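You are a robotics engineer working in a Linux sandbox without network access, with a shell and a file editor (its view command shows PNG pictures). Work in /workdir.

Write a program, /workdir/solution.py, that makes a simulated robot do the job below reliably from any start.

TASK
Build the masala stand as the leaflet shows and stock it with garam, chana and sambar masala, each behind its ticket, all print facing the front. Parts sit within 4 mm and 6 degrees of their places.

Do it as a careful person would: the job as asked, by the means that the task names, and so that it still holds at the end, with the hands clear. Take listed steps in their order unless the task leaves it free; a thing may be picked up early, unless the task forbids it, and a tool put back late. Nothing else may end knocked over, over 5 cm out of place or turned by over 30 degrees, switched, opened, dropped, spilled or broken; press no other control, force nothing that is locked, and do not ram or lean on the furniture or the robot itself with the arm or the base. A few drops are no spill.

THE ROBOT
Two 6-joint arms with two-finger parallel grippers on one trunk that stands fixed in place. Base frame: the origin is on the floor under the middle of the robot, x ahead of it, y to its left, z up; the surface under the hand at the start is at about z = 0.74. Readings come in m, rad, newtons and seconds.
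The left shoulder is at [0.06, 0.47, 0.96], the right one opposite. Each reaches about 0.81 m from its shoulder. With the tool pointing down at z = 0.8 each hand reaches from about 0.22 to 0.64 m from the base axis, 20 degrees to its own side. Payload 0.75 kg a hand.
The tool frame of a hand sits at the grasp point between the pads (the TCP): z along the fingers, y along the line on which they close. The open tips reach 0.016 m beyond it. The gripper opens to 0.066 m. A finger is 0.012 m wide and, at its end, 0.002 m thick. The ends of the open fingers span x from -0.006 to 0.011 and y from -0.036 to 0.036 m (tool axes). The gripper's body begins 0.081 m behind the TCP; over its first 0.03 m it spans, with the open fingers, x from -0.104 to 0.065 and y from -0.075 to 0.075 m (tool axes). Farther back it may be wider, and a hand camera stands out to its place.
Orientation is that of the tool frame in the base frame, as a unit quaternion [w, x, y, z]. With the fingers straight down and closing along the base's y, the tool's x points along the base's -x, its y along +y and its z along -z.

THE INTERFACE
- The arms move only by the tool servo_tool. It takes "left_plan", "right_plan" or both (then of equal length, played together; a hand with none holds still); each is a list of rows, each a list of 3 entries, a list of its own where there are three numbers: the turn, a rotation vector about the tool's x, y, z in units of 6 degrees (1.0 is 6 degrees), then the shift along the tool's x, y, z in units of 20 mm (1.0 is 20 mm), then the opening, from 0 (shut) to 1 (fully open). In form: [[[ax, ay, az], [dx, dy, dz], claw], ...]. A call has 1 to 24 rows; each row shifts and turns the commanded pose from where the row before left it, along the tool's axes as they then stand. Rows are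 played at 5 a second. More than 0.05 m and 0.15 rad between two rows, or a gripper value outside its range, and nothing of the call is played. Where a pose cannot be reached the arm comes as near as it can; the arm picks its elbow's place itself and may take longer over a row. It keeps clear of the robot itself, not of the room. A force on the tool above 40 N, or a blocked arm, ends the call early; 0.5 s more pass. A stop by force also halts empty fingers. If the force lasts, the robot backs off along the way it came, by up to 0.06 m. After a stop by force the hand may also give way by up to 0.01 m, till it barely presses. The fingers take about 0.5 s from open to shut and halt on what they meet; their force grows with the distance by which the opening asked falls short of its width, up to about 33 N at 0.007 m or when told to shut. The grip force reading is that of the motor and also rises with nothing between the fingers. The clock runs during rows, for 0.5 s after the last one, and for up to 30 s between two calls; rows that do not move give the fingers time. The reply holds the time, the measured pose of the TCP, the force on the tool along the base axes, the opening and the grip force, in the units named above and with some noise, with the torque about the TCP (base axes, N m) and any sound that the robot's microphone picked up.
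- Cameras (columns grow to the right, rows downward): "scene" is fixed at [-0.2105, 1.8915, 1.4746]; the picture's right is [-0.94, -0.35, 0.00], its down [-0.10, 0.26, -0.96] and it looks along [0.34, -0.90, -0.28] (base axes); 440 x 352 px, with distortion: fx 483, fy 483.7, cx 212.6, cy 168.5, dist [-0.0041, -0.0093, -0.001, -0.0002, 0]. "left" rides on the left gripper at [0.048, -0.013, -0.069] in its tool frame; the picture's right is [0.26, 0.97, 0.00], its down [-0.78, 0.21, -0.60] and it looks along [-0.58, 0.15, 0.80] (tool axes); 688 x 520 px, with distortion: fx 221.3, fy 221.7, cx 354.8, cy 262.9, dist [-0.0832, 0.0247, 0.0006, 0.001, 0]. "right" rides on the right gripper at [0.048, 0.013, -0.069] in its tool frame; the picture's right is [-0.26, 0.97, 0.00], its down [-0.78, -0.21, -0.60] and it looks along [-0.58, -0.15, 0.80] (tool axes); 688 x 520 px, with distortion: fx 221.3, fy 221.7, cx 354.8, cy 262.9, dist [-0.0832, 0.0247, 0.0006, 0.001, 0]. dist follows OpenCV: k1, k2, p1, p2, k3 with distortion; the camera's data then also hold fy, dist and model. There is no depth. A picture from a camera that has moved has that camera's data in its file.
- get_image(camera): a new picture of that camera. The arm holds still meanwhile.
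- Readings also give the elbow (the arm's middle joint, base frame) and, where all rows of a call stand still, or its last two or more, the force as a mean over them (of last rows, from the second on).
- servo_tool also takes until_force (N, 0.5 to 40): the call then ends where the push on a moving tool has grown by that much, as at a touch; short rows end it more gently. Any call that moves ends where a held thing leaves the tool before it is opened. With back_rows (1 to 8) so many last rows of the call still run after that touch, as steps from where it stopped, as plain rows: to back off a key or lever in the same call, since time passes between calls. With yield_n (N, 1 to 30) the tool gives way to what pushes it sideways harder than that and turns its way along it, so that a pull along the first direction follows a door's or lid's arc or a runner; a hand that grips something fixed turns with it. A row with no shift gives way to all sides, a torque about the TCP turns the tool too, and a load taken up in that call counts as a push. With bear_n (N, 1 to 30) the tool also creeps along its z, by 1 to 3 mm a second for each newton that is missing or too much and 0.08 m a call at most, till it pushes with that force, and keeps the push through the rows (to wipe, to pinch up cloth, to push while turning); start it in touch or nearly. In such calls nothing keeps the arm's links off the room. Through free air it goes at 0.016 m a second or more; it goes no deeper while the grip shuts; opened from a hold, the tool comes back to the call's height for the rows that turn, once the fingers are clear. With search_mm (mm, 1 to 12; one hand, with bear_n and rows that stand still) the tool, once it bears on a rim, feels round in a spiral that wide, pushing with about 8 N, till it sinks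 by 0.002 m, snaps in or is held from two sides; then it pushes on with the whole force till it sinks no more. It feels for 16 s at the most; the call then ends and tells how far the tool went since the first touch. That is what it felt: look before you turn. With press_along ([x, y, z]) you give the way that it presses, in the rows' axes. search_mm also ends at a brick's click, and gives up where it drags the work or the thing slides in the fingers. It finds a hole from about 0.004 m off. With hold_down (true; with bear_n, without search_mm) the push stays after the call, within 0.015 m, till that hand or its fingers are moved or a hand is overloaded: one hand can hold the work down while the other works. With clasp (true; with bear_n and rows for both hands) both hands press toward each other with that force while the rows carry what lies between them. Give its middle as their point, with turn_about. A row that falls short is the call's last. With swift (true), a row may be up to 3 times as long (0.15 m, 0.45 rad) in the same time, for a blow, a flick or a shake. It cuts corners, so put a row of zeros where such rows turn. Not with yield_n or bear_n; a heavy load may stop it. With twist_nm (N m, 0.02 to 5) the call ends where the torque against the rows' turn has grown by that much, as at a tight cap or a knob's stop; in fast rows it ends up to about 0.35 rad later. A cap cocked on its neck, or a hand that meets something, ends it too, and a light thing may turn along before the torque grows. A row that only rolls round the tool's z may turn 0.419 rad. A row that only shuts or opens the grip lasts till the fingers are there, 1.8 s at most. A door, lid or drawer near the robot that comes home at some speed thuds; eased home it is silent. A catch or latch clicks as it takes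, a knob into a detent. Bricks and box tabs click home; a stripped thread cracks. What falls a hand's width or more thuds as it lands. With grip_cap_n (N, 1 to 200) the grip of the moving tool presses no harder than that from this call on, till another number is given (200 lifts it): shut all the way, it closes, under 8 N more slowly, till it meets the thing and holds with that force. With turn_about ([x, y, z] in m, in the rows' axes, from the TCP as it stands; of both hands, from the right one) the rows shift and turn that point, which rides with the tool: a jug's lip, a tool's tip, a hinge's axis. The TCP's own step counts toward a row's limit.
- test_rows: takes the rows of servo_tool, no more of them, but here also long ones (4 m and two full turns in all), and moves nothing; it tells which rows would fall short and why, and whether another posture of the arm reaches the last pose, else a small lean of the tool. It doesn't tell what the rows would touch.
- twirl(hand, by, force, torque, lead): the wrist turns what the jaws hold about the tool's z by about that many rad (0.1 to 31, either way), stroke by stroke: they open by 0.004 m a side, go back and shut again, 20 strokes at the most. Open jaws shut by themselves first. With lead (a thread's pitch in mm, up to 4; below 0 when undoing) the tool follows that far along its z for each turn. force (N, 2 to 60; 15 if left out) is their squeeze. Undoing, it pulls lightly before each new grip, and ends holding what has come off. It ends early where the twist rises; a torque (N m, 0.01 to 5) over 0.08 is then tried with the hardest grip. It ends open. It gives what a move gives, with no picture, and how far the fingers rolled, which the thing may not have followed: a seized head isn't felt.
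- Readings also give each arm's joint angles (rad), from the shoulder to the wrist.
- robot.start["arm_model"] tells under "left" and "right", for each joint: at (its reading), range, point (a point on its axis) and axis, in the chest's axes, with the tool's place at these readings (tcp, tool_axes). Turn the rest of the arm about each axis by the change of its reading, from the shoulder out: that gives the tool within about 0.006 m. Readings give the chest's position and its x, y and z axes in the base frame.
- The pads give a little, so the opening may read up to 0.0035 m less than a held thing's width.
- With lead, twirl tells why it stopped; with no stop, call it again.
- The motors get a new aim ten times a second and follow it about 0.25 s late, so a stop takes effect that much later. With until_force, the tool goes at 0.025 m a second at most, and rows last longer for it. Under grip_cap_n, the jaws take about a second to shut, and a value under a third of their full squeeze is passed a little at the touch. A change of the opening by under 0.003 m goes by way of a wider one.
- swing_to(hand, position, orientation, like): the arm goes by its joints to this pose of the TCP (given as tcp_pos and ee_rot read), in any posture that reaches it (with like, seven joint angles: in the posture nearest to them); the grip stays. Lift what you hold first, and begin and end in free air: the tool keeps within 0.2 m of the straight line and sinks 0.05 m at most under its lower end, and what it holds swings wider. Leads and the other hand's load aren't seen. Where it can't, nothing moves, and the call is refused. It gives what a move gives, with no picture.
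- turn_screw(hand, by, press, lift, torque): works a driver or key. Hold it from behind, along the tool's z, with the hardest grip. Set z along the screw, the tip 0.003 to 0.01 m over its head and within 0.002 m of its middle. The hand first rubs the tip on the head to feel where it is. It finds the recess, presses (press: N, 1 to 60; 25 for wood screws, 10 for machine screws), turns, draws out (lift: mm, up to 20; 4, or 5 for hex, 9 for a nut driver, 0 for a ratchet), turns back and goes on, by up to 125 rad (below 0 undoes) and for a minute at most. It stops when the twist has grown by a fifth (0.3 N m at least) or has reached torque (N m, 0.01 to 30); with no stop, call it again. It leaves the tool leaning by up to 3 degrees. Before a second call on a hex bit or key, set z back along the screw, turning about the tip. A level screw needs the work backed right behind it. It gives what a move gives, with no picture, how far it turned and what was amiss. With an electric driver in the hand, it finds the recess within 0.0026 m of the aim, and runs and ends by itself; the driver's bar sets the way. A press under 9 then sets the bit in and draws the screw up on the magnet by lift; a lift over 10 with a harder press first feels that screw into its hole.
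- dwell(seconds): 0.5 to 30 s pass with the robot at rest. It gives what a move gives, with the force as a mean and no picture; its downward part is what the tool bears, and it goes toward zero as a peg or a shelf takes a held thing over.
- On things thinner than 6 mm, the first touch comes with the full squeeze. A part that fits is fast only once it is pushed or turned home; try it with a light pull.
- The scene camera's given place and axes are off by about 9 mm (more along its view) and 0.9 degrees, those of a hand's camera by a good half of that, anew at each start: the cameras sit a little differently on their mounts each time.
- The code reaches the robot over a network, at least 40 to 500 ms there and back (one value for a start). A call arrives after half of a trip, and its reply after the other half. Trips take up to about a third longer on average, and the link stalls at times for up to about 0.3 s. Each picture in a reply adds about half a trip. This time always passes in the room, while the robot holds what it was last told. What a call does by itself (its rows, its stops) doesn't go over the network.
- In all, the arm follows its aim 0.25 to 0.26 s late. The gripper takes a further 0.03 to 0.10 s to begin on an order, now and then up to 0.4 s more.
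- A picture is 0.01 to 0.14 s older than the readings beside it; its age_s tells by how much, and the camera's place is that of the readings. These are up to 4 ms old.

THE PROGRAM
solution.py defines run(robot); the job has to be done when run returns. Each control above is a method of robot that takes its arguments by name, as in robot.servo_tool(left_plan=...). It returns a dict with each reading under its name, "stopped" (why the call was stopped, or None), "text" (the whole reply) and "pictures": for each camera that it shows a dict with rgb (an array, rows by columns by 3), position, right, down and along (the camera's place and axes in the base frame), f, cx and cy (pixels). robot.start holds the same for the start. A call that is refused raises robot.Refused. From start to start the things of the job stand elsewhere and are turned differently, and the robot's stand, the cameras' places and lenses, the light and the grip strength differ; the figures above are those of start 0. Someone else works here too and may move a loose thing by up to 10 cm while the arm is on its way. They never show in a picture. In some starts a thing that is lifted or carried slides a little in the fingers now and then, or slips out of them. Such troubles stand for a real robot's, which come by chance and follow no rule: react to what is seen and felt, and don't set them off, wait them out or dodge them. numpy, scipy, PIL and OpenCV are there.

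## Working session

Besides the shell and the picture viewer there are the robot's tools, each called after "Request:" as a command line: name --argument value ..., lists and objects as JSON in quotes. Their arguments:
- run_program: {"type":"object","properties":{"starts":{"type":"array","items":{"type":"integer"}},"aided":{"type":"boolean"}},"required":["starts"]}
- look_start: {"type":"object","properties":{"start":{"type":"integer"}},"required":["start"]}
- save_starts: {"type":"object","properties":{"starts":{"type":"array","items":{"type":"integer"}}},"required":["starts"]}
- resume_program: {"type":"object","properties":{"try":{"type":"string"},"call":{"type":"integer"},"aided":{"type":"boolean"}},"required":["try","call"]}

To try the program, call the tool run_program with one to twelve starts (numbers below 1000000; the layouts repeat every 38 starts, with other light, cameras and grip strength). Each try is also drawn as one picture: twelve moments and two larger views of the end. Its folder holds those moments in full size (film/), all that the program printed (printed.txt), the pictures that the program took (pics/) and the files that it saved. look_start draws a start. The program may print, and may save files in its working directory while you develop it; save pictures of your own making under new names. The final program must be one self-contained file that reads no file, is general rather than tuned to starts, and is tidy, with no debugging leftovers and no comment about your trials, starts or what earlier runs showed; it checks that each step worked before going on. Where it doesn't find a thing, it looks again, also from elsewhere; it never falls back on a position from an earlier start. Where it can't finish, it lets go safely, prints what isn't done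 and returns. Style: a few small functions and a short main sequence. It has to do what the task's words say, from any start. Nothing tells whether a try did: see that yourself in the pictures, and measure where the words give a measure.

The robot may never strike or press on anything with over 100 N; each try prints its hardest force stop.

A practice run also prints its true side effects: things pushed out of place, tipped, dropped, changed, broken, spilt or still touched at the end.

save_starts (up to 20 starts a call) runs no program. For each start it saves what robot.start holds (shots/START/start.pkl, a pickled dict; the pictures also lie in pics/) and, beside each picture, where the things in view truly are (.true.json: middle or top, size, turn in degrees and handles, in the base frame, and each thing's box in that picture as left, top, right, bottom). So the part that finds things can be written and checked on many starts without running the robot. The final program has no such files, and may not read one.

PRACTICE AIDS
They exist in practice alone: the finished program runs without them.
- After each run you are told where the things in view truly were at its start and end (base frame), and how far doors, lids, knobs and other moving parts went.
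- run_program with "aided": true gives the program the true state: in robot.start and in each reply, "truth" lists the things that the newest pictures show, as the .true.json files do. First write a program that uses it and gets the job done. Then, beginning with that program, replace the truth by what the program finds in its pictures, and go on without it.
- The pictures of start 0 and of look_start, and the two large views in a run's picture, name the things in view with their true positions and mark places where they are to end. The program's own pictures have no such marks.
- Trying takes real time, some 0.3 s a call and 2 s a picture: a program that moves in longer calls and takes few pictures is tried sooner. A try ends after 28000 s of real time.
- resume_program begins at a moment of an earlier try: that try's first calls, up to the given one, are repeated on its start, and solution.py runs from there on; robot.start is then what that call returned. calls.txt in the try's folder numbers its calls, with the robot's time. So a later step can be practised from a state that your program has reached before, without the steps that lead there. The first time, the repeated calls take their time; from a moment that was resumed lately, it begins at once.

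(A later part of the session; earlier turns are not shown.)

```bash
cd /workdir; cat vis.py shp.py fing1.py cal.py tab.py mont.py; python3 tab.py
```

```text
from kin import *
import cv2
K=dict(f=221.3,fy=221.7,cx=354.8,cy=262.9,dist=np.array([-0.0832,0.0247,0.0006,0.001,0]))
def proj(P,K=K):
    z=np.maximum(P[...,2],1e-4);x=P[...,0]/z;y=P[...,1]/z;k1,k2,p1,p2,k3=K['dist'];r=x*x+y*y;d=1+r*(k1+r*(k2+r*k3))
    return np.stack([K['f']*(x*d+2*p1*x*y+p2*(r+2*x*x))+K['cx'],K['fy']*(y*d+p1*(r+2*y*y)+2*p2*x*y)+K['cy']],-1)
def unproj(uv,K=K):
    uv=np.asarray(uv,float);M=np.array([[K['f'],0,K['cx']],[0,K['fy'],K['cy']],[0,0,1]])
    n=cv2.undistortPointsIter(uv.reshape(-1,1,2),M,np.asarray(K['dist']),None,None,(3,50,1e-9)).reshape(uv.shape)
    return np.concatenate([n,np.ones(n.shape[:-1]+(1,))],-1)
def tf(T,P): return np.asarray(P)@T[:3,:3].T+T[:3,3]
def dT(x): return T_(ex(x[3:6]),x[:3])
def loadlog(run):
    import pickle,glob
    return pickle.load(open(glob.glob(f'/workdir/runs/{run:03d}_*/log.pkl')[0],'rb'))
def pics(run):
    out=[];r=None
    for e in loadlog(run):
        if e['kind']=='pic': out.append(dict(h=e['h'],pic=e['r']['pictures'][e['h']],r=r,cmd=e['cmd'],truth=e['r'].get('truth')))
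        else: r=e['r']
    return out
from vis import *
from scipy import ndimage as ndi
class Shape:
    """solid given as axis-aligned blocks added (+1) or cut (0) in order"""
    def __init__(s,blocks,n=None):
        g=[np.unique(np.round([b[2*a+k] for b in blocks for k in (0,1)],7)) for a in range(3)]
        mid=np.meshgrid(*[(x[1:]+x[:-1])/2 for x in g],indexing='ij');occ=np.zeros(mid[0].shape,bool)
        for b in blocks:
            occ[np.all([(mid[a]>b[2*a])&(mid[a]<b[2*a+1]) for a in range(3)],0)]=b[6]
        pad=np.pad(occ,1);E=[];I=[];kind=[]
        for a in range(3):
            o=np.moveaxis(pad,a,0)[1:-1].astype(int);u,v=[k for k in range(3) if k!=a]
            code=o[:,:-1,:-1]+2*o[:,1:,:-1]+4*o[:,:-1,1:]+8*o[:,1:,1:]
            for j,k in np.ndindex(code.shape[1:]):
                c=code[:,j,k];cuts=np.r_[0,np.flatnonzero(np.diff(c))+1,len(c)]
                for i0,i1 in zip(cuts[:-1],cuts[1:]):
                    nb=bin(c[i0]).count('1')
                    if nb%2:
                        e=np.zeros((2,3));e[:,a]=g[a][[i0,i1]];e[:,u]=g[u][j];e[:,v]=g[v][k];E.append(e);kind.append(nb==1)
        s.edges=np.array(E);s.convex=np.array(kind)
        boxes=[];left=occ.copy()
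        for idx in np.argwhere(occ):
            if not left[tuple(idx)]: continue
            lo=idx.copy();hi=idx+1
            for a in (2,0,1):
                while hi[a]<occ.shape[a]:
                    h=hi.copy();h[a]+=1
                    if not occ[lo[0]:h[0],lo[1]:h[1],lo[2]:h[2]].all(): break
                    hi=h
            left[lo[0]:hi[0],lo[1]:hi[1],lo[2]:hi[2]]=False
            boxes.append([[g[a][lo[a]] for a in range(3)],[g[a][hi[a]] for a in range(3)]])
        b=np.array(boxes);s.normals=np.r_[np.eye(3),-np.eye(3)];s.offs=np.c_[b[:,1],-b[:,0]]
    def hides(s,eye,P,eps=0.0004):
        d=P-eye;L=np.linalg.norm(d,axis=1);dn=(d@s.normals.T).astype(np.float32);dn[np.abs(dn)<1e-9]=1e-9
        num=(s.offs-1e-5-s.normals@eye).astype(np.float32)
        t0=np.zeros((len(P),len(num)),np.float32);t1=t0+(1-eps/L)[:,None].astype(np.float32)
        for k in range(len(s.normals)):
            t=num[None,:,k]/dn[:,k,None];pos=dn[:,k,None]>0
            t0=np.where(pos,t0,np.maximum(t0,t));t1=np.where(pos,np.minimum(t1,t),t1)
        return (t0<t1).any(1)
class Prism(Shape):
    """convex outline in y,z extruded along x"""
    def __init__(s,outline,half):
        o=np.array(outline,float);n=np.roll(o,-1,0);E=[]
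        for a,b in zip(o,n): E+=[[[half,*a],[half,*b]],[[-half,*a],[-half,*b]],[[-half,*a],[half,*a]]]
        s.edges=np.array(E);s.convex=np.ones(len(E),bool)
        d=n-o;nn=np.c_[np.zeros(len(o)),d[:,1],-d[:,0]];nn/=np.linalg.norm(nn,axis=1)[:,None]
        s.normals=np.r_[nn,[[1,0,0],[-1,0,0]]];s.offs=np.r_[(nn[:,1:]*o).sum(1),half,half][None]
def block(cx,cy,z0,sx,sy,z1,add=1): return [cx-sx/2,cx+sx/2,cy-sy/2,cy+sy/2,z0,z1,add]
def samples(shape,C,others=(),px=5.0,K=K):
    """C: object->camera. returns edge index, fraction"""
    e=tf(C,shape.edges);L=np.linalg.norm(e[:,1]-e[:,0],axis=1)
    dist=np.maximum(np.linalg.norm(e.mean(1),axis=1),0.04)
    n=np.clip(L/dist*K['f']/px,1,80).astype(int);i=np.repeat(np.arange(len(e)),n);t=np.concatenate([(np.arange(k)+.5)/k for k in n])
    X=shape.edges[i,0]*(1-t[:,None])+shape.edges[i,1]*t[:,None];P=tf(C,X);uv=proj(P,K)
    ok=(P[:,2]>0.015)&(np.hypot(P[:,0],P[:,1])<2.3*P[:,2])&(uv>4).all(1)&(uv<[683,515]).all(1)
    i,t,X,P=i[ok],t[ok],X[ok],P[ok]
    ok=~shape.hides(inv(C)[:3,3],X)
    for sh_,Co in others:
        Ci=inv(Co);ok&=~sh_.hides(Ci[:3,3],tf(Ci,P))
    return i[ok],t[ok]
def at(shape,i,t): return shape.edges[i,0]*(1-t[:,None])+shape.edges[i,1]*t[:,None]
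def normals2d(shape,C,i,t):
    X=at(shape,i,t);d=shape.edges[i,1]-shape.edges[i,0];d/=np.linalg.norm(d,axis=1)[:,None]
    uv=proj(tf(C,X));g=proj(tf(C,X+1e-4*d))-uv;g/=np.linalg.norm(g,axis=1)[:,None]+1e-12
    return uv,np.c_[-g[:,1],g[:,0]]
def prep(rgb): return cv2.GaussianBlur(np.sqrt(rgb.astype(np.float32)+8)*16,(0,0),0.6)
def search(img,uv,n,R,floor=1.5):
    s=np.arange(-R-1,R+1.01,.5);tg=np.c_[n[:,1],-n[:,0]];prof=0
    for k in (-1.3,0,1.3):
        m=(uv[:,None]+k*tg[:,None]+s[None,:,None]*n[:,None]).astype(np.float32)
        prof=prof+cv2.remap(img,m[...,0],m[...,1],cv2.INTER_LINEAR,borderMode=cv2.BORDER_REPLICATE)/3
    g=np.linalg.norm(prof[:,2:]-prof[:,:-2],axis=2);s=s[1:-1]
    pk=(g[:,1:-1]>=g[:,:-2])&(g[:,1:-1]>g[:,2:])&(g[:,1:-1]>floor)
    sc=np.where(pk,np.sqrt(np.minimum(g[:,1:-1],25))*np.exp(-.5*(s[1:-1]/(0.7*R))**2),0);j=sc.argmax(1)+1;a=np.arange(len(j))
    l,c,r=g[a,j-1],g[a,j],g[a,j+1];off=s[j]+.25*(l-r)/np.minimum(l-2*c+r,-1e-6)
    return np.where(sc.max(1)>0,off,0),np.where(sc.max(1)>0,c,0)
def draw(rgb,items,scale=2):
    im=cv2.resize(rgb,None,fx=scale,fy=scale,interpolation=cv2.INTER_CUBIC)
    for k,(s,C) in enumerate(items):
        i,t=samples(s,C,[o for j,o in enumerate(items) if j!=k],px=2.5)
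        for u in proj(tf(C,at(s,i,t))): cv2.circle(im,tuple(np.round(((u+.5)*scale-.5)*16).astype(int)),10,[(0,255,255),(0,255,0),(255,255,0),(255,0,255)][k%4],-1,cv2.LINE_AA,4)
    return im
def basemodel(p):
    g=type('G',(),p)
    b=[[-.16,.16,-.122,.122,0,g.h0,1],[-.16,.16,g.y0,.122,0,g.h1,1],[-.16,.16,g.y1,.122,0,g.h2,1],[-.16,.16,g.y2,.122,0,.08,1],
       [-g.s2,g.s2,g.l1,g.y1,g.f1,.08,0],[-g.s2,g.s2,g.l2,g.y2,g.f2,.08,0],[-g.s2,g.s2,g.l3,g.y3,g.f3,.08,0]]
    for x in (-g.s2,-g.s1,g.s1,g.s2): b.append([x-g.sw/2,x+g.sw/2,g.ys0,g.ys1,g.sf,.08,0])
    for x in (-1,1): b.append(block(x*g.hx,g.hy,.05,g.hw,g.hw,.08,0))
    return Shape(b)
BP={k:v/1e3 for k,v in dict(h0=16,y0=-90,h1=30,y1=-31,h2=55,y2=27,hx=115,hy=105,s1=46,s2=138,ys0=-84.8,ys1=86.8,l1=-76,l2=-18,l3=40,y3=84,f1=22,f2=47,f3=72,sw=6.8,hw=14.8,sf=10).items()}
BASE=basemodel(BP)
def redmask(rgb):
    f=cv2.GaussianBlur(rgb,(0,0),1.5).astype(int);return ndi.binary_dilation(f[...,0]>f[...,1]*1.25+3,iterations=2)
def fit1(S,C,rgb,Rs=(10,8,6,4,3,2,2),mask=None,others=(),convex=True,img=None):
    img=prep(rgb) if img is None else img
    for R in Rs:
        i,t=samples(S,C,others);uv,n=normals2d(S,C,i,t);o,w=search(img,uv,n,R)
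        m=(w>3)&(S.convex[i]|(not convex))
        if mask is not None: m&=mask[uv[:,1].astype(int),uv[:,0].astype(int)]
        X=at(S,i[m],t[m]);tgt=(uv+o[:,None]*n)[m];n=n[m]
        for k in range(4):
            f=lambda C:((proj(tf(C,X))-tgt)*n).sum(1)
            r=f(C);J=np.array([(f(dT(1e-6*e)@C)-r)/1e-6 for e in np.eye(6)]).T;w=1/(1+(r/(R/4))**2)
            C=dT(-np.linalg.solve(J.T*w@J+np.eye(6)*1e3,J.T*w@r))@C
    return C,np.median(np.abs(r)),len(r)
from shp import *
from scipy.optimize import least_squares,minimize
import pickle,itertools
from mont import mont
np.set_printoptions(precision=1,suppress=True,linewidth=200)
M0=pickle.load(open('M0.pkl','rb'))
LN=np.array([[[-4.9,0,19],[-22.5,6,-40]],[[5,1.5,20],[15.4,22,-26]],[[15.1,26.9,-52.5],[14.8,27.2,-62]],[[-2.5,-.2,21.6],[2.5,.2,22.6]],[[-21.5,7.5,-56],[-21.5,7.5,-66]]])/1e3+[0,0,-.007]
NS=[30,30,8,4,8]
def pts(LN,w):
    X=np.concatenate([l[0]+np.linspace(0,1,n)[:,None]*(l[1]-l[0]) for l,n in zip(LN,NS)]);Dd=np.repeat(LN[:,1]-LN[:,0],NS,0)
    X=X+[0,w/2,0];return np.r_[X,X*[1,-1,1]],np.r_[Dd,Dd*[1,-1,1]]
def dark(rgb):
    g=cv2.GaussianBlur(rgb.max(2),(0,0),1);return g<0.4*np.percentile(g,85)
def coarse(M,rgb,w):
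    m=dark(rgb);sd=np.abs(ndi.distance_transform_edt(m)-ndi.distance_transform_edt(~m)).astype(np.float32)
    X,_=pts(LN,w);X=X[np.tile(np.repeat([1,1,0,1,1],NS),2)>0];g=np.array(list(itertools.product(np.arange(-12,12.1,1.5)/1e3,repeat=3)))
    uv=proj(tf(inv(M),X[None]-g[:,None])).astype(np.float32)
    c=np.minimum(cv2.remap(sd,uv[...,0],uv[...,1],cv2.INTER_LINEAR,borderValue=6),8).mean(1)
    return T_(M[:3,:3],M[:3,3]+g[c.argmin()]),c.min()
def match(M,img,m,w,R):
    X,Dd=pts(LN,w);C=inv(M);uv=proj(tf(C,X));g=proj(tf(C,X+.01*Dd))-uv;g/=np.linalg.norm(g,axis=1)[:,None];n=np.c_[-g[:,1],g[:,0]]
    o,s=search(img,uv,n,R);ok=(s>12)&(uv>5).all(1)&(uv<[682,514]).all(1);return ok,uv+o[:,None]*n,n
P=pics(6)[:10];sets=[]
for h,Q in (('left',P[:4]),('right',P[5:9])): sets.append((h,[(p['pic']['rgb'],p['r'][h+'_grip_width']) for p in Q]))
import sys
if len(sys.argv)>1: LN=pickle.load(open('fing.pkl','rb'))[0]
for s in range(38*(len(sys.argv)>1)):
    d=pickle.load(open(f'shots/{s}/start.pkl','rb'))
    for h in SG: sets.append((h,[(d['pictures'][h]['rgb'],.066)]))
Ms=[];keep=[];cs=[]
for h,v in sets:
    M,c=coarse(M0[h],*v[0])
    cs.append(round(float(c),1))
    if c<2.8 or len(v)>1: Ms.append(M);keep.append((h,[(prep(r),None,w,r) for r,w in v]))
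print(len(keep),cs)
from scipy.sparse import lil_matrix
for R in (6,4,3,2,2):
    obs=[[match(M,*x[:3],R)+(x[2],) for x in v] for M,(h,v) in zip(Ms,keep)]
    def part(k,L,M): return np.concatenate([((proj(tf(inv(M),pts(L,w)[0]))-t)*n).sum(1)[ok]*(2 if k<2 else 1) for ok,t,n,w in obs[k]])
    def pri(k,M): return np.r_[(M[:3,3]-M0[keep[k][0]][:3,3])/.003,rv(M[:3,:3]@M0[keep[k][0]][:3,:3].T)/.006]*.5
    def res(x):
        L=LN+x[:LN.size].reshape(LN.shape);o=[]
        for k,M in enumerate(Ms):
            d=x[LN.size+6*k:][:6];M=T_(ex(d[3:])@M[:3,:3],M[:3,3]+d[:3]);o+=[part(k,L,M),pri(k,M)]
        dd=LN[:,1]-LN[:,0];dd/=np.linalg.norm(dd,axis=1)[:,None];dl=x[:LN.size].reshape(LN.shape);dl=dl+100*(dl*dd[:,None]).sum(2)[...,None]*dd[:,None];return np.concatenate(o+[dl.ravel()*300])
    n=[len(part(k,LN,M))+6 for k,M in enumerate(Ms)];S=lil_matrix((sum(n)+LN.size,LN.size+6*len(Ms)));S[:,:LN.size]=1
    for k in range(len(Ms)): S[sum(n[:k]):sum(n[:k+1]),LN.size+6*k:LN.size+6*k+6]=1
    from scipy.optimize._numdiff import approx_derivative
    x=np.zeros(S.shape[1])
    for it in range(3):
        r=res(x);J=approx_derivative(res,x,'2-point',abs_step=1e-6,sparsity=S).toarray();w=1/(1+(r/(R/4))**2)
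        w[-LN.size:]=1
        for k in range(len(Ms)): w[sum(n[:k+1])-6:sum(n[:k+1])]=1
        x-=np.linalg.solve(J.T*w@J,J.T*w@r)
    LN=LN+x[:LN.size].reshape(LN.shape)
    for k,M in enumerate(Ms): d=x[LN.size+6*k:][:6];Ms[k]=T_(ex(d[3:])@M[:3,:3],M[:3,3]+d[:3])
    print(R,np.median(np.abs(r)))
print((LN*1e3).round(2).tolist())
Er=np.array([pri(k,M)*2*np.r_[3,3,3,6,6,6] for k,M in enumerate(Ms)]);print('mean',Er.mean(0),'std',Er.std(0),'max',np.abs(Er).max(0),'\n',Er[:2])
for h in SG: print(h,Er[[k[0]==h for k in keep]].mean(0))
pickle.dump((LN,Ms[:2]),open('fing.pkl','wb'))
ims=[]
for k,j in ((0,0),(1,2),(-1,0)):
    im=keep[k][1][j][3].copy()
    for u in proj(tf(inv(Ms[k]),pts(LN,keep[k][1][j][2])[0])): cv2.circle(im,tuple(np.round(u*16).astype(int)),16,(0,255,0),-1,cv2.LINE_AA,4)
    ims.append(im)
mont(ims,'v/a.png',3,1,crop=(0,0,688,360))
from shp import *
from scipy.optimize import least_squares
import pickle
np.set_printoptions(precision=1,suppress=True,linewidth=200)
P=pics(5);B=T_(rz(-90*D),[.504,-.009,.74]);_,Cs=pickle.load(open('base5c.pkl','rb'));M0=pickle.load(open('M0.pkl','rb'));Mf=dict(zip(('left','right'),pickle.load(open('fing.pkl','rb'))[1]))
def grav(h,q):
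    s=SG[h];R=rz(s*q[0]);a=R[:,1];R=R@ry(q[1]);p1=R@[.06,0,.3];R=R@ry(q[2]);p2=p1+R@[0,0,.3];a3=s*R[:,2];R=R@rz(s*q[3]);a4=R[:,1];R=R@ry(q[4]);z=R[:,2]
    g=np.array([0,0,-9.8]);m=[(p1*.6,.8),((p1+p2)/2,.7),(p2+.08*z,.9)]
    t=lambda p,ax,ms:sum(np.cross(c-p,g*k)@ax for c,k in ms)
    return np.array([0,t(0*p1,a,m),t(p1,a,m[1:]),t(p2,a3,m[2:]),t(p2,a4,m[2:]),0])
def model(h,q,x): return fk(h,q+x[:6]+np.r_[0,x[6:10],0]*grav(h,q))@dT(x[10:16])@Mf[h]
def qof(p): return ik(p['h'],campose(p['pic'])@inv(M0[p['h']]))
data=[(qof(P[i]),B@inv(Cs[i])) for i in range(9)]
def fit(h,data,pr):
    def res(x):
        o=[]
        for q,C in data:
            E=inv(model(h,q,x)@inv(Mf[h]))@dT(x[16:22])@C@inv(Mf[h]);o+=list(E[:3,3]/.0005)+list(rv(E[:3,:3])/.001)
        return np.r_[o,x/pr]
    s=least_squares(res,np.zeros(22),x_scale=.01);return s.x,s.fun[:-22].reshape(-1,6)*[.5,.5,.5,1,1,1]
for name,pr in (('offs',np.r_[[.05]*6,[1e-6]*4,[.001]*3,[.002]*3,[.003,.003,1e-5,1e-6,1e-6,.005]]),('offs+grav',np.r_[[.05]*6,[.01,.01,.05,.05],[.001]*3,[.002]*3,[.003,.003,1e-5,1e-6,1e-6,.005]]),('free tool',np.r_[[.05]*6,[.01,.01,.05,.05],[.01]*3,[.05]*3,[.003,.003,1e-5,1e-6,1e-6,.005]])):
    x,r=fit('right',data,pr);print(name,x*1e3,'\n  rms',np.sqrt((r**2).mean(0)))
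for p in P[9:12]:
    C,m,n=fit1(BASE,inv(model('right',qof(p),x))@B,p['pic']['rgb'],mask=redmask(p['pic']['rgb']));E=inv(model('right',qof(p),x)@inv(Mf['right']))@dT(x[16:])@B@inv(C)@inv(Mf['right']);print(m,n,E[:3,3]*1e3,rv(E[:3,:3])*1e3)
for p in P[:4]: print((qof(p)-joints(p['r'],'right'))*1e3,(ik('right',pose(p['r'],'right'))-joints(p['r'],'right'))*1e3)
pickle.dump(x,open('cal15r.pkl','wb'))
import json,sys,glob
for s in range(38):
    seen={}
    for c in ['scene','right','left']:
        for t in json.load(open(f'shots/{s}/pics/000_{c}.true.json'))['things']:
            seen[(t['name'],tuple(t['centre']))]=t
    out={}
    for (n,c),t in sorted(seen.items()):
        out.setdefault(n,[]).append((c[0],c[1],t['yaw']))
    def f(n):
        v=out.get(n)
        if not v: return '-'
        return "(%.2f,%5.2f,%4.0f)"%(sum(a[0] for a in v)/len(v),sum(a[1] for a in v)/len(v),v[0][2])
    z=[t['foot_top_z'][0] for (m,c),t in seen.items() if m=='stepped stand base']
    print("%2d"%s,len(seen),z,'B',f('stepped stand base'),'D',f('lane divider'),'P',f('header post'),'S',f('header sign'),'R',f('ticket rail'),'T',f('price ticket'))
import sys,glob
from PIL import Image,ImageDraw
def mont(files,out,cols=3,scale=1.0,rot=True,crop=None):
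    ims=[]
    for f in files:
        im=Image.open(f).convert('RGB') if isinstance(f,str) else Image.fromarray(f)
        if rot: im=im.rotate(180)
        if crop: im=im.crop(crop)
        im=im.resize((int(im.width*scale),int(im.height*scale)),Image.LANCZOS)
        if isinstance(f,str): ImageDraw.Draw(im).text((3,3),f.split('/')[-1],fill=(0,255,255))
        ims.append(im)
    w,h=max(i.width for i in ims),max(i.height for i in ims);W=Image.new('RGB',(w*min(cols,len(ims)),h*((len(ims)+cols-1)//cols)))
    for i,im in enumerate(ims): W.paste(im,(i%cols*w,i//cols*h))
    W.save(out)
if __name__=='__main__':
    mont(sys.argv[3:],'v/a.png',int(sys.argv[1]),float(sys.argv[2]))
 0 16 [0.74] B (0.58,-0.07, -92) D (0.57,-0.33, -91) P (0.46,-0.46, -72) S (0.36,-0.06,-101) R (0.29,-0.05, -90) T (0.34,-0.28, -86)
 1 16 [0.74] B (0.58, 0.06, -88) D (0.67,-0.21,-101) P (0.51,-0.38,-102) S (0.41, 0.00, -93) R (0.32, 0.09, -90) T (0.39,-0.26, -76)
 2 16 [0.74] B (0.56, 0.14, -91) D (0.63,-0.12, -90) P (0.59,-0.27, -98) S (0.40, 0.13, -87) R (0.33, 0.10, -87) T (0.44,-0.10, -85)
 3 16 [0.74] B (0.59,-0.08, 167) D (0.57,-0.34, -89) P (0.50,-0.48,-101) S (0.34,-0.03, -88) R (0.27,-0.09, -90) T (0.34,-0.38, -58)
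 4 16 [0.74] B (0.54, 0.04, -89) D (0.58,-0.24, -97) P (0.42,-0.39, -73) S (0.37, 0.02, -86) R (0.29, 0.03,  94) T (0.38,-0.21, -80)
 5 16 [0.74] B (0.59, 0.08, -96) D (0.56,-0.19, -88) P (0.64,-0.35, -85) S (0.41, 0.08, -87) R (0.34, 0.07,  93) T (0.39,-0.17, -91)
 6 16 [0.74] B (0.56,-0.06, -94) D (0.56,-0.34, -94) P (0.51,-0.47, -97) S (0.35,-0.08, -95) R (0.27,-0.04, -88) T (0.34,-0.31, -63)
 7 16 [0.74] B (0.57, 0.02,  13) D (0.52,-0.23, -90) P (0.61,-0.40, -90) S (0.34, 0.03, -81) R (0.27, 0.02, -91) T (0.33,-0.26, -88)
 8 16 [0.74] B (0.61, 0.02, -12) D (0.56,-0.24, -86) P (0.59,-0.39,-112) S (0.36, 0.04,-100) R (0.28, 0.06, -92) T (0.37,-0.26,-104)
 9 16 [0.74] B (0.64,-0.08, 176) D (0.58,-0.33, -91) P (0.52,-0.46, -93) S (0.34,-0.01, -90) R (0.29,-0.11, -89) T (0.39,-0.35, -60)
10 16 [0.74] B (0.55, 0.01, -80) D (0.53,-0.28, -83) P (0.63,-0.45, -62) S (0.37, 0.03, -91) R (0.30, 0.01, -84) T (0.33,-0.24, -77)
11 16 [0.74] B (0.56,-0.01,  85) D (0.57,-0.27, -91) P (0.54,-0.44, -93) S (0.39,-0.05, -92) R (0.33,-0.02, -90) T (0.38,-0.28, -82)
12 16 [0.74] B (0.55, 0.15, -98) D (0.53,-0.13, -87) P (0.62,-0.30,-103) S (0.34, 0.15, -88) R (0.29, 0.14, -87) T (0.34,-0.13, -74)
13 16 [0.74] B (0.51, 0.02, -88) D (0.52,-0.23, -91) P (0.63,-0.37, -87) S (0.35, 0.05, -90) R (0.29, 0.02, -89) T (0.34,-0.24, -88)
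14 16 [0.74] B (0.63, 0.08,  -3) D (0.62,-0.14, -91) P (0.55,-0.34, -71) S (0.42, 0.05, -93) R (0.34, 0.06, -84) T (0.37,-0.17, -97)
15 16 [0.74] B (0.50,-0.01, -90) D (0.55,-0.29, -91) P (0.44,-0.44,-107) S (0.35, 0.00, -90) R (0.28,-0.00, -85) T (0.34,-0.29, -83)
16 16 [0.74] B (0.57,-0.06, -93) D (0.54,-0.32, -92) P (0.63,-0.47,-110) S (0.37,-0.08, -83) R (0.29,-0.02, -89) T (0.34,-0.29, -86)
17 16 [0.74] B (0.62,-0.04, 178) D (0.66,-0.27, -93) P (0.48,-0.37, -99) S (0.41, 0.01, -91) R (0.35,-0.02, -89) T (0.43,-0.26, -86)
18 16 [0.74] B (0.58,-0.08,-176) D (0.51,-0.31, -90) P (0.51,-0.48,-106) S (0.34,-0.08, -89) R (0.30,-0.08, -90) T (0.32,-0.31, -80)
19 16 [0.74] B (0.52, 0.10, -91) D (0.60,-0.18, -97) P (0.54,-0.31, -90) S (0.35, 0.10, -93) R (0.29, 0.08, -90) T (0.37,-0.21, -69)
20 16 [0.74] B (0.72,-0.24,-179) D (0.57,-0.48, -88) P (0.53,-0.62, -51) S (0.42,-0.17,  65) R (0.30,-0.17,  92) T (0.38,-0.41, -68)
21 16 [0.74] B (0.52,-0.01, -90) D (0.54,-0.28, -89) P (0.45,-0.43,-101) S (0.35, 0.01, -90) R (0.29, 0.04, -83) T (0.35,-0.30, -99)
22 16 [0.74] B (0.54, 0.08, -90) D (0.56,-0.18, -83) P (0.50,-0.33, -61) S (0.35, 0.08, -92) R (0.29, 0.15, -93) T (0.36,-0.17, -90)
23 16 [0.74] B (0.58, 0.15, -87) D (0.57,-0.12, -85) P (0.68,-0.25, -88) S (0.40, 0.18,  90) R (0.35, 0.20, -88) T (0.38,-0.10, -78)
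24 16 [0.74] B (0.55,-0.06, -95) D (0.59,-0.33, -88) P (0.65,-0.47,-105) S (0.35,-0.03, -84) R (0.28,-0.04, -89) T (0.34,-0.36,-118)
25 16 [0.74] B (0.63,-0.11,-180) D (0.66,-0.34, -86) P (0.48,-0.47,-116) S (0.41,-0.05,-101) R (0.32,-0.03,  85) T (0.43,-0.34, -98)
26 16 [0.74] B (0.63, 0.12,   2) D (0.58,-0.12, -82) P (0.60,-0.28,-111) S (0.37, 0.14, -84) R (0.28, 0.16, -92) T (0.37,-0.13,-108)
27 16 [0.74] B (0.56, 0.04, 180) D (0.55,-0.18, -86) P (0.62,-0.34, -74) S (0.35, 0.14, -93) R (0.27, 0.08, -88) T (0.35,-0.23, -90)
28 16 [0.74] B (0.59,-0.06,-177) D (0.58,-0.29, -96) P (0.50,-0.45, -66) S (0.40,-0.05, -91) R (0.34,-0.01, -85) T (0.40,-0.33, -90)
29 16 [0.74] B (0.57, 0.07, -89) D (0.60,-0.23, -90) P (0.52,-0.36,-115) S (0.35, 0.01, -90) R (0.39, 0.06, -91) T (0.33,-0.21, -87)
30 16 [0.74] B (0.54,-0.05, -90) D (0.55,-0.33, -99) P (0.56,-0.51, -62) S (0.38,-0.04, -88) R (0.27,-0.03, -88) T (0.32,-0.27, -82)
31 16 [0.74] B (0.65,-0.07, 178) D (0.63,-0.30, -87) P (0.66,-0.49,-113) S (0.39,-0.06, -86) R (0.32,-0.04, -86) T (0.37,-0.28,-100)
32 16 [0.74] B (0.53, 0.02, -89) D (0.52,-0.24, -91) P (0.63,-0.40, -84) S (0.36, 0.09, -92) R (0.28, 0.07, -89) T (0.34,-0.22, -95)
33 16 [0.74] B (0.54,-0.01, -92) D (0.52,-0.28, -90) P (0.55,-0.42,-115) S (0.37,-0.04, -88) R (0.32,-0.00, -90) T (0.31,-0.25, -89)
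34 16 [0.74] B (0.56, 0.04, 178) D (0.58,-0.21, -90) P (0.53,-0.34, -99) S (0.36, 0.09, -92) R (0.30, 0.08, -87) T (0.40,-0.16,-107)
35 16 [0.74] B (0.57, 0.15, -86) D (0.53,-0.13, -99) P (0.64,-0.29, -64) S (0.37, 0.13, -96) R (0.29, 0.13, -90) T (0.32,-0.14, -84)
36 16 [0.74] B (0.56,-0.10, -89) D (0.61,-0.37, -88) P (0.70,-0.55, -91) S (0.40,-0.15, -91) R (0.34,-0.13, -93) T (0.41,-0.41, -61)
37 16 [0.74] B (0.53, 0.05, -85) D (0.55,-0.22, -93) P (0.67,-0.35, -99) S (0.35, 0.04, -89) R (0.29, 0.07, -91) T (0.33,-0.20,-122)
```

View /workdir/start0/pics/000_scene.png

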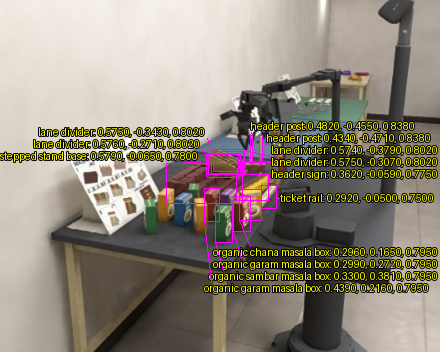

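Request:
run_program --starts '[0,1,3,7,11,20]' --aided true

```text
start 0: the program ran to its end; ended at 46 s after 48 calls; force stops 0; side effects: none; picture: runs/009_start0/film.png
truly, at the start (base frame, m): stepped stand base middle [0.579, -0.065, 0.78], turned -92.0 degrees; lane divider middle [0.576, -0.271, 0.802], turned -91.0 degrees; lane divider middle [0.575, -0.307, 0.802], turned -91.0 degrees; lane divider middle [0.575, -0.343, 0.802], turned -91.0 degrees; lane divider middle [0.574, -0.379, 0.802], turned -91.0 degrees; header post middle [0.434, -0.471, 0.838], turned -72.0 degrees; header post middle [0.482, -0.455, 0.838], turned -72.0 degrees; header sign middle [0.362, -0.059, 0.775], turned -101.0 degrees; ticket rail middle [0.292, -0.05, 0.75], turned -90.0 degrees; price ticket middle [0.34, -0.275, 0.767], turned -86.0 degrees; price ticket middle [0.379, -0.273, 0.767], turned -86.0 degrees; price ticket middle [0.3, -0.278, 0.767], turned -86.0 degrees; organic chana masala box middle [0.296, 0.165, 0.795], turned -133.0 degrees; organic garam masala box middle [0.299, 0.272, 0.795], turned -89.0 degrees; organic sambar masala box middle [0.33, 0.381, 0.795], turned -88.0 degrees; organic garam masala box middle [0.439, 0.216, 0.795], turned -88.0 degrees
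truly, at the end (base frame, m): stepped stand base middle [0.579, -0.065, 0.78], turned -92.0 degrees; lane divider middle [0.576, -0.271, 0.802], turned -91.0 degrees; lane divider middle [0.575, -0.307, 0.802], turned -91.0 degrees; lane divider middle [0.575, -0.343, 0.802], turned -91.0 degrees; lane divider middle [0.574, -0.379, 0.802], turned -91.0 degrees; header post middle [0.434, -0.471, 0.838], turned -72.0 degrees; header post middle [0.482, -0.455, 0.838], turned -72.0 degrees; header sign middle [0.362, -0.059, 0.775], turned -101.0 degrees; ticket rail middle [0.292, -0.05, 0.75], turned -90.0 degrees; price ticket middle [0.34, -0.275, 0.767], turned -86.0 degrees; price ticket middle [0.379, -0.273, 0.767], turned -86.0 degrees; price ticket middle [0.3, -0.278, 0.767], turned -86.0 degrees; organic chana masala box middle [0.296, 0.165, 0.795], turned -133.0 degrees; organic garam masala box middle [0.299, 0.272, 0.795], turned -89.0 degrees; organic sambar masala box middle [0.33, 0.381, 0.795], turned -88.0 degrees; organic garam masala box middle [0.439, 0.216, 0.795], turned -88.0 degrees
9235 66

start 1: the program ran to its end; ended at 46 s after 48 calls; force stops 0; side effects: none; picture: runs/009_start1/film.png
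truly, at the start (base frame, m): stepped stand base middle [0.584, 0.059, 0.78], turned -88.0 degrees; lane divider middle [0.681, -0.158, 0.802], turned -101.0 degrees; lane divider middle [0.674, -0.193, 0.802], turned -101.0 degrees; lane divider middle [0.667, -0.229, 0.802], turned -101.0 degrees; lane divider middle [0.661, -0.264, 0.802], turned -101.0 degrees; header post middle [0.485, -0.376, 0.838], turned -102.0 degrees; header post middle [0.533, -0.386, 0.838], turned -102.0 degrees; header sign middle [0.414, 0.001, 0.775], turned -93.0 degrees; ticket rail middle [0.322, 0.088, 0.75], turned -90.0 degrees; price ticket middle [0.391, -0.263, 0.767], turned -76.0 degrees; price ticket middle [0.43, -0.253, 0.767], turned -76.0 degrees; price ticket middle [0.352, -0.272, 0.767], turned -76.0 degrees; organic chana masala box middle [0.352, 0.328, 0.795], turned -88.0 degrees; organic garam masala box middle [0.328, 0.465, 0.795], turned -128.0 degrees; organic sambar masala box middle [0.426, 0.404, 0.795], turned -86.0 degrees; organic garam masala box middle [0.488, 0.296, 0.795], turned -77.0 degrees
truly, at the end (base frame, m): stepped stand base middle [0.584, 0.059, 0.78], turned -88.0 degrees; lane divider middle [0.681, -0.158, 0.802], turned -101.0 degrees; lane divider middle [0.674, -0.193, 0.802], turned -101.0 degrees; lane divider middle [0.667, -0.229, 0.802], turned -101.0 degrees; lane divider middle [0.661, -0.264, 0.802], turned -101.0 degrees; header post middle [0.485, -0.376, 0.838], turned -102.0 degrees; header post middle [0.533, -0.386, 0.838], turned -102.0 degrees; header sign middle [0.414, 0.001, 0.775], turned -93.0 degrees; ticket rail middle [0.322, 0.088, 0.75], turned -90.0 degrees; price ticket middle [0.391, -0.263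, 0.767], turned -76.0 degrees; price ticket middle [0.43, -0.253, 0.767], turned -76.0 degrees; price ticket middle [0.352, -0.272, 0.767], turned -76.0 degrees; organic chana masala box middle [0.352, 0.328, 0.795], turned -88.0 degrees; organic garam masala box middle [0.328, 0.465, 0.795], turned -128.0 degrees; organic sambar masala box middle [0.426, 0.404, 0.795], turned -86.0 degrees; organic garam masala box middle [0.488, 0.296, 0.795], turned -77.0 degrees
9264 64

start 3: the program ran to its end; ended at 51 s after 48 calls; force stops 0; side effects: none; picture: runs/009_start3/film.png
truly, at the start (base frame, m): stepped stand base middle [0.589, -0.082, 0.78], turned 167.0 degrees; lane divider middle [0.573, -0.286, 0.802], turned -89.0 degrees; lane divider middle [0.574, -0.322, 0.802], turned -89.0 degrees; lane divider middle [0.574, -0.358, 0.802], turned -89.0 degrees; lane divider middle [0.575, -0.394, 0.802], turned -89.0 degrees; header post middle [0.476, -0.475, 0.838], turned -101.0 degrees; header post middle [0.525, -0.485, 0.838], turned -101.0 degrees; header sign middle [0.341, -0.033, 0.775], turned -88.0 degrees; ticket rail middle [0.271, -0.09, 0.75], turned -90.0 degrees; price ticket middle [0.339, -0.379, 0.767], turned -58.0 degrees; price ticket middle [0.373, -0.358, 0.767], turned -58.0 degrees; price ticket middle [0.305, -0.4, 0.767], turned -58.0 degrees; organic chana masala box middle [0.483, 0.436, 0.795], turned 27.0 degrees; organic garam masala box middle [0.348, 0.426, 0.795], turned 129.0 degrees; organic sambar masala box middle [0.358, 0.306, 0.795], turned -81.0 degrees; organic garam masala box middle [0.458, 0.169, 0.795], turned -100.0 degrees
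truly, at the end (base frame, m): stepped stand base middle [0.589, -0.082, 0.78], turned 167.0 degrees; lane divider middle [0.573, -0.286, 0.802], turned -89.0 degrees; lane divider middle [0.574, -0.322, 0.802], turned -89.0 degrees; lane divider middle [0.574, -0.358, 0.802], turned -89.0 degrees; lane divider middle [0.575, -0.394, 0.802], turned -89.0 degrees; header post middle [0.476, -0.475, 0.838], turned -101.0 degrees; header post middle [0.525, -0.485, 0.838], turned -101.0 degrees; header sign middle [0.341, -0.033, 0.775], turned -88.0 degrees; ticket rail middle [0.271, -0.09, 0.75], turned -90.0 degrees; price ticket middle [0.339, -0.379, 0.767], turned -58.0 degrees; price ticket middle [0.373, -0.358, 0.767], turned -58.0 degrees; price ticket middle [0.305, -0.4, 0.767], turned -58.0 degrees; organic chana masala box middle [0.483, 0.436, 0.795], turned 27.0 degrees; organic garam masala box middle [0.348, 0.426, 0.795], turned 129.0 degrees; organic sambar masala box middle [0.358, 0.306, 0.795], turned -81.0 degrees; organic garam masala box middle [0.458, 0.169, 0.795], turned -100.0 degrees
9236 68

start 7: the program ran to its end; ended at 44 s after 48 calls; force stops 0; side effects: none; picture: runs/009_start7/film.png
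truly, at the start (base frame, m): stepped stand base middle [0.573, 0.022, 0.78], turned 13.0 degrees; lane divider middle [0.523, -0.176, 0.802], turned -90.0 degrees; lane divider middle [0.523, -0.212, 0.802], turned -90.0 degrees; lane divider middle [0.523, -0.248, 0.802], turned -90.0 degrees; lane divider middle [0.523, -0.284, 0.802], turned -90.0 degrees; header post middle [0.589, -0.398, 0.838], turned -90.0 degrees; header post middle [0.639, -0.399, 0.838], turned -90.0 degrees; header sign middle [0.339, 0.025, 0.775], turned -81.0 degrees; ticket rail middle [0.271, 0.017, 0.75], turned -91.0 degrees; price ticket middle [0.328, -0.259, 0.767], turned -88.0 degrees; price ticket middle [0.368, -0.257, 0.767], turned -88.0 degrees; price ticket middle [0.288, -0.26, 0.767], turned -88.0 degrees; organic chana masala box middle [0.305, 0.334, 0.795], turned 112.0 degrees; organic garam masala box middle [0.302, 0.473, 0.795], turned -102.0 degrees; organic sambar masala box middle [0.443, 0.468, 0.795], turned -122.0 degrees; organic garam masala box middle [0.438, 0.328, 0.795], turned -90.0 degrees
truly, at the end (base frame, m): stepped stand base middle [0.573, 0.022, 0.78], turned 13.0 degrees; lane divider middle [0.523, -0.176, 0.802], turned -90.0 degrees; lane divider middle [0.523, -0.212, 0.802], turned -90.0 degrees; lane divider middle [0.523, -0.248, 0.802], turned -90.0 degrees; lane divider middle [0.523, -0.284, 0.802], turned -90.0 degrees; header post middle [0.589, -0.398, 0.838], turned -90.0 degrees; header post middle [0.639, -0.399, 0.838], turned -90.0 degrees; header sign middle [0.339, 0.025, 0.775], turned -81.0 degrees; ticket rail middle [0.271, 0.017, 0.75], turned -91.0 degrees; price ticket middle [0.328, -0.259, 0.767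], turned -88.0 degrees; price ticket middle [0.368, -0.257, 0.767], turned -88.0 degrees; price ticket middle [0.288, -0.26, 0.767], turned -88.0 degrees; organic chana masala box middle [0.305, 0.334, 0.795], turned 112.0 degrees; organic garam masala box middle [0.302, 0.473, 0.795], turned -102.0 degrees; organic sambar masala box middle [0.443, 0.468, 0.795], turned -122.0 degrees; organic garam masala box middle [0.438, 0.328, 0.795], turned -90.0 degrees
9236 64

start 11: the program ran to its end; ended at 55 s after 48 calls; force stops 0; side effects: none; picture: runs/009_start11/film.png
truly, at the start (base frame, m): stepped stand base middle [0.565, -0.009, 0.78], turned 85.0 degrees; lane divider middle [0.571, -0.215, 0.802], turned -91.0 degrees; lane divider middle [0.57, -0.251, 0.802], turned -91.0 degrees; lane divider middle [0.57, -0.287, 0.802], turned -91.0 degrees; lane divider middle [0.569, -0.323, 0.802], turned -91.0 degrees; header post middle [0.516, -0.442, 0.838], turned -93.0 degrees; header post middle [0.566, -0.445, 0.838], turned -93.0 degrees; header sign middle [0.394, -0.052, 0.775], turned -92.0 degrees; ticket rail middle [0.326, -0.016, 0.75], turned -90.0 degrees; price ticket middle [0.383, -0.284, 0.767], turned -82.0 degrees; price ticket middle [0.423, -0.279, 0.767], turned -82.0 degrees; price ticket middle [0.343, -0.29, 0.767], turned -82.0 degrees; organic chana masala box middle [0.341, 0.215, 0.795], turned -32.0 degrees; organic garam masala box middle [0.322, 0.382, 0.795], turned 102.0 degrees; organic sambar masala box middle [0.602, 0.485, 0.795], turned 177.0 degrees; organic garam masala box middle [0.483, 0.255, 0.795], turned -89.0 degrees
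truly, at the end (base frame, m): stepped stand base middle [0.565, -0.009, 0.78], turned 85.0 degrees; lane divider middle [0.571, -0.215, 0.802], turned -91.0 degrees; lane divider middle [0.57, -0.251, 0.802], turned -91.0 degrees; lane divider middle [0.57, -0.287, 0.802], turned -91.0 degrees; lane divider middle [0.569, -0.323, 0.802], turned -91.0 degrees; header post middle [0.516, -0.442, 0.838], turned -93.0 degrees; header post middle [0.566, -0.445, 0.838], turned -93.0 degrees; header sign middle [0.394, -0.052, 0.775], turned -92.0 degrees; ticket rail middle [0.326, -0.016, 0.75], turned -90.0 degrees; price ticket middle [0.383, -0.284, 0.767], turned -82.0 degrees; price ticket middle [0.423, -0.279, 0.767], turned -82.0 degrees; price ticket middle [0.343, -0.29, 0.767], turned -82.0 degrees; organic chana masala box middle [0.341, 0.215, 0.795], turned -32.0 degrees; organic garam masala box middle [0.322, 0.382, 0.795], turned 102.0 degrees; organic sambar masala box middle [0.602, 0.485, 0.795], turned 177.0 degrees; organic garam masala box middle [0.483, 0.255, 0.795], turned -89.0 degrees
9235 72

start 20: the program ran to its end; ended at 53 s after 48 calls; force stops 0; side effects: none; picture: runs/009_start20/film.png
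truly, at the start (base frame, m): stepped stand base middle [0.722, -0.238, 0.78], turned -179.0 degrees; lane divider middle [0.572, -0.428, 0.802], turned -88.0 degrees; lane divider middle [0.573, -0.464, 0.802], turned -88.0 degrees; lane divider middle [0.574, -0.5, 0.802], turned -88.0 degrees; lane divider middle [0.575, -0.536, 0.802], turned -88.0 degrees; header post middle [0.508, -0.639, 0.838], turned -51.0 degrees; header post middle [0.547, -0.607, 0.838], turned -51.0 degrees; header sign middle [0.416, -0.165, 0.775], turned 65.0 degrees; ticket rail middle [0.305, -0.169, 0.75], turned 92.0 degrees; price ticket middle [0.377, -0.408, 0.767], turned -68.0 degrees; price ticket middle [0.414, -0.393, 0.767], turned -68.0 degrees; price ticket middle [0.34, -0.423, 0.767], turned -68.0 degrees; organic chana masala box middle [0.348, 0.096, 0.795], turned 50.0 degrees; organic garam masala box middle [0.358, 0.242, 0.795], turned -112.0 degrees; organic sambar masala box middle [0.507, 0.072, 0.795], turned 166.0 degrees; organic garam masala box middle [0.467, 0.165, 0.795], turned -169.0 degrees
truly, at the end (base frame, m): stepped stand base middle [0.722, -0.238, 0.78], turned -179.0 degrees; lane divider middle [0.572, -0.428, 0.802], turned -88.0 degrees; lane divider middle [0.573, -0.464, 0.802], turned -88.0 degrees; lane divider middle [0.574, -0.5, 0.802], turned -88.0 degrees; lane divider middle [0.575, -0.536, 0.802], turned -88.0 degrees; header post middle [0.508, -0.639, 0.838], turned -51.0 degrees; header post middle [0.547, -0.607, 0.838], turned -51.0 degrees; header sign middle [0.416, -0.165, 0.775], turned 65.0 degrees; ticket rail middle [0.305, -0.169, 0.75], turned 92.0 degrees; price ticket middle [0.377, -0.408, 0.767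], turned -68.0 degrees; price ticket middle [0.414, -0.393, 0.767], turned -68.0 degrees; price ticket middle [0.34, -0.423, 0.767], turned -68.0 degrees; organic chana masala box middle [0.348, 0.096, 0.795], turned 50.0 degrees; organic garam masala box middle [0.358, 0.242, 0.795], turned -112.0 degrees; organic sambar masala box middle [0.507, 0.072, 0.795], turned 166.0 degrees; organic garam masala box middle [0.467, 0.165, 0.795], turned -169.0 degrees
9260 65
```

```bash
cd /workdir; ls runs/009_start0/pics | head -40; python3 mont.py 3 0.85 $(ls runs/009_start3/pics/*left.png | tail -9); cp v/a.png v/b.png;  python3 mont.py 3 0.85 $(ls runs/009_start3/pics/*right.png | tail -9)
```

```text
000_left.json
000_left.png
000_right.json
000_right.png
000_scene.json
000_scene.png
002_left.json
002_left.png
005_left.json
005_left.png
009_right.json
009_right.png
012_right.json
012_right.png
016_left.json
016_left.png
018_left.json
018_left.png
020_left.json
020_left.png
023_left.json
023_left.png
025_left.json
025_left.png
027_left.json
027_left.png
030_left.json
030_left.png
032_left.json
032_left.png
034_left.json
034_left.png
037_right.json
037_right.png
039_right.json
039_right.png
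041_right.json
041_right.png
044_right.json
044_right.png
```

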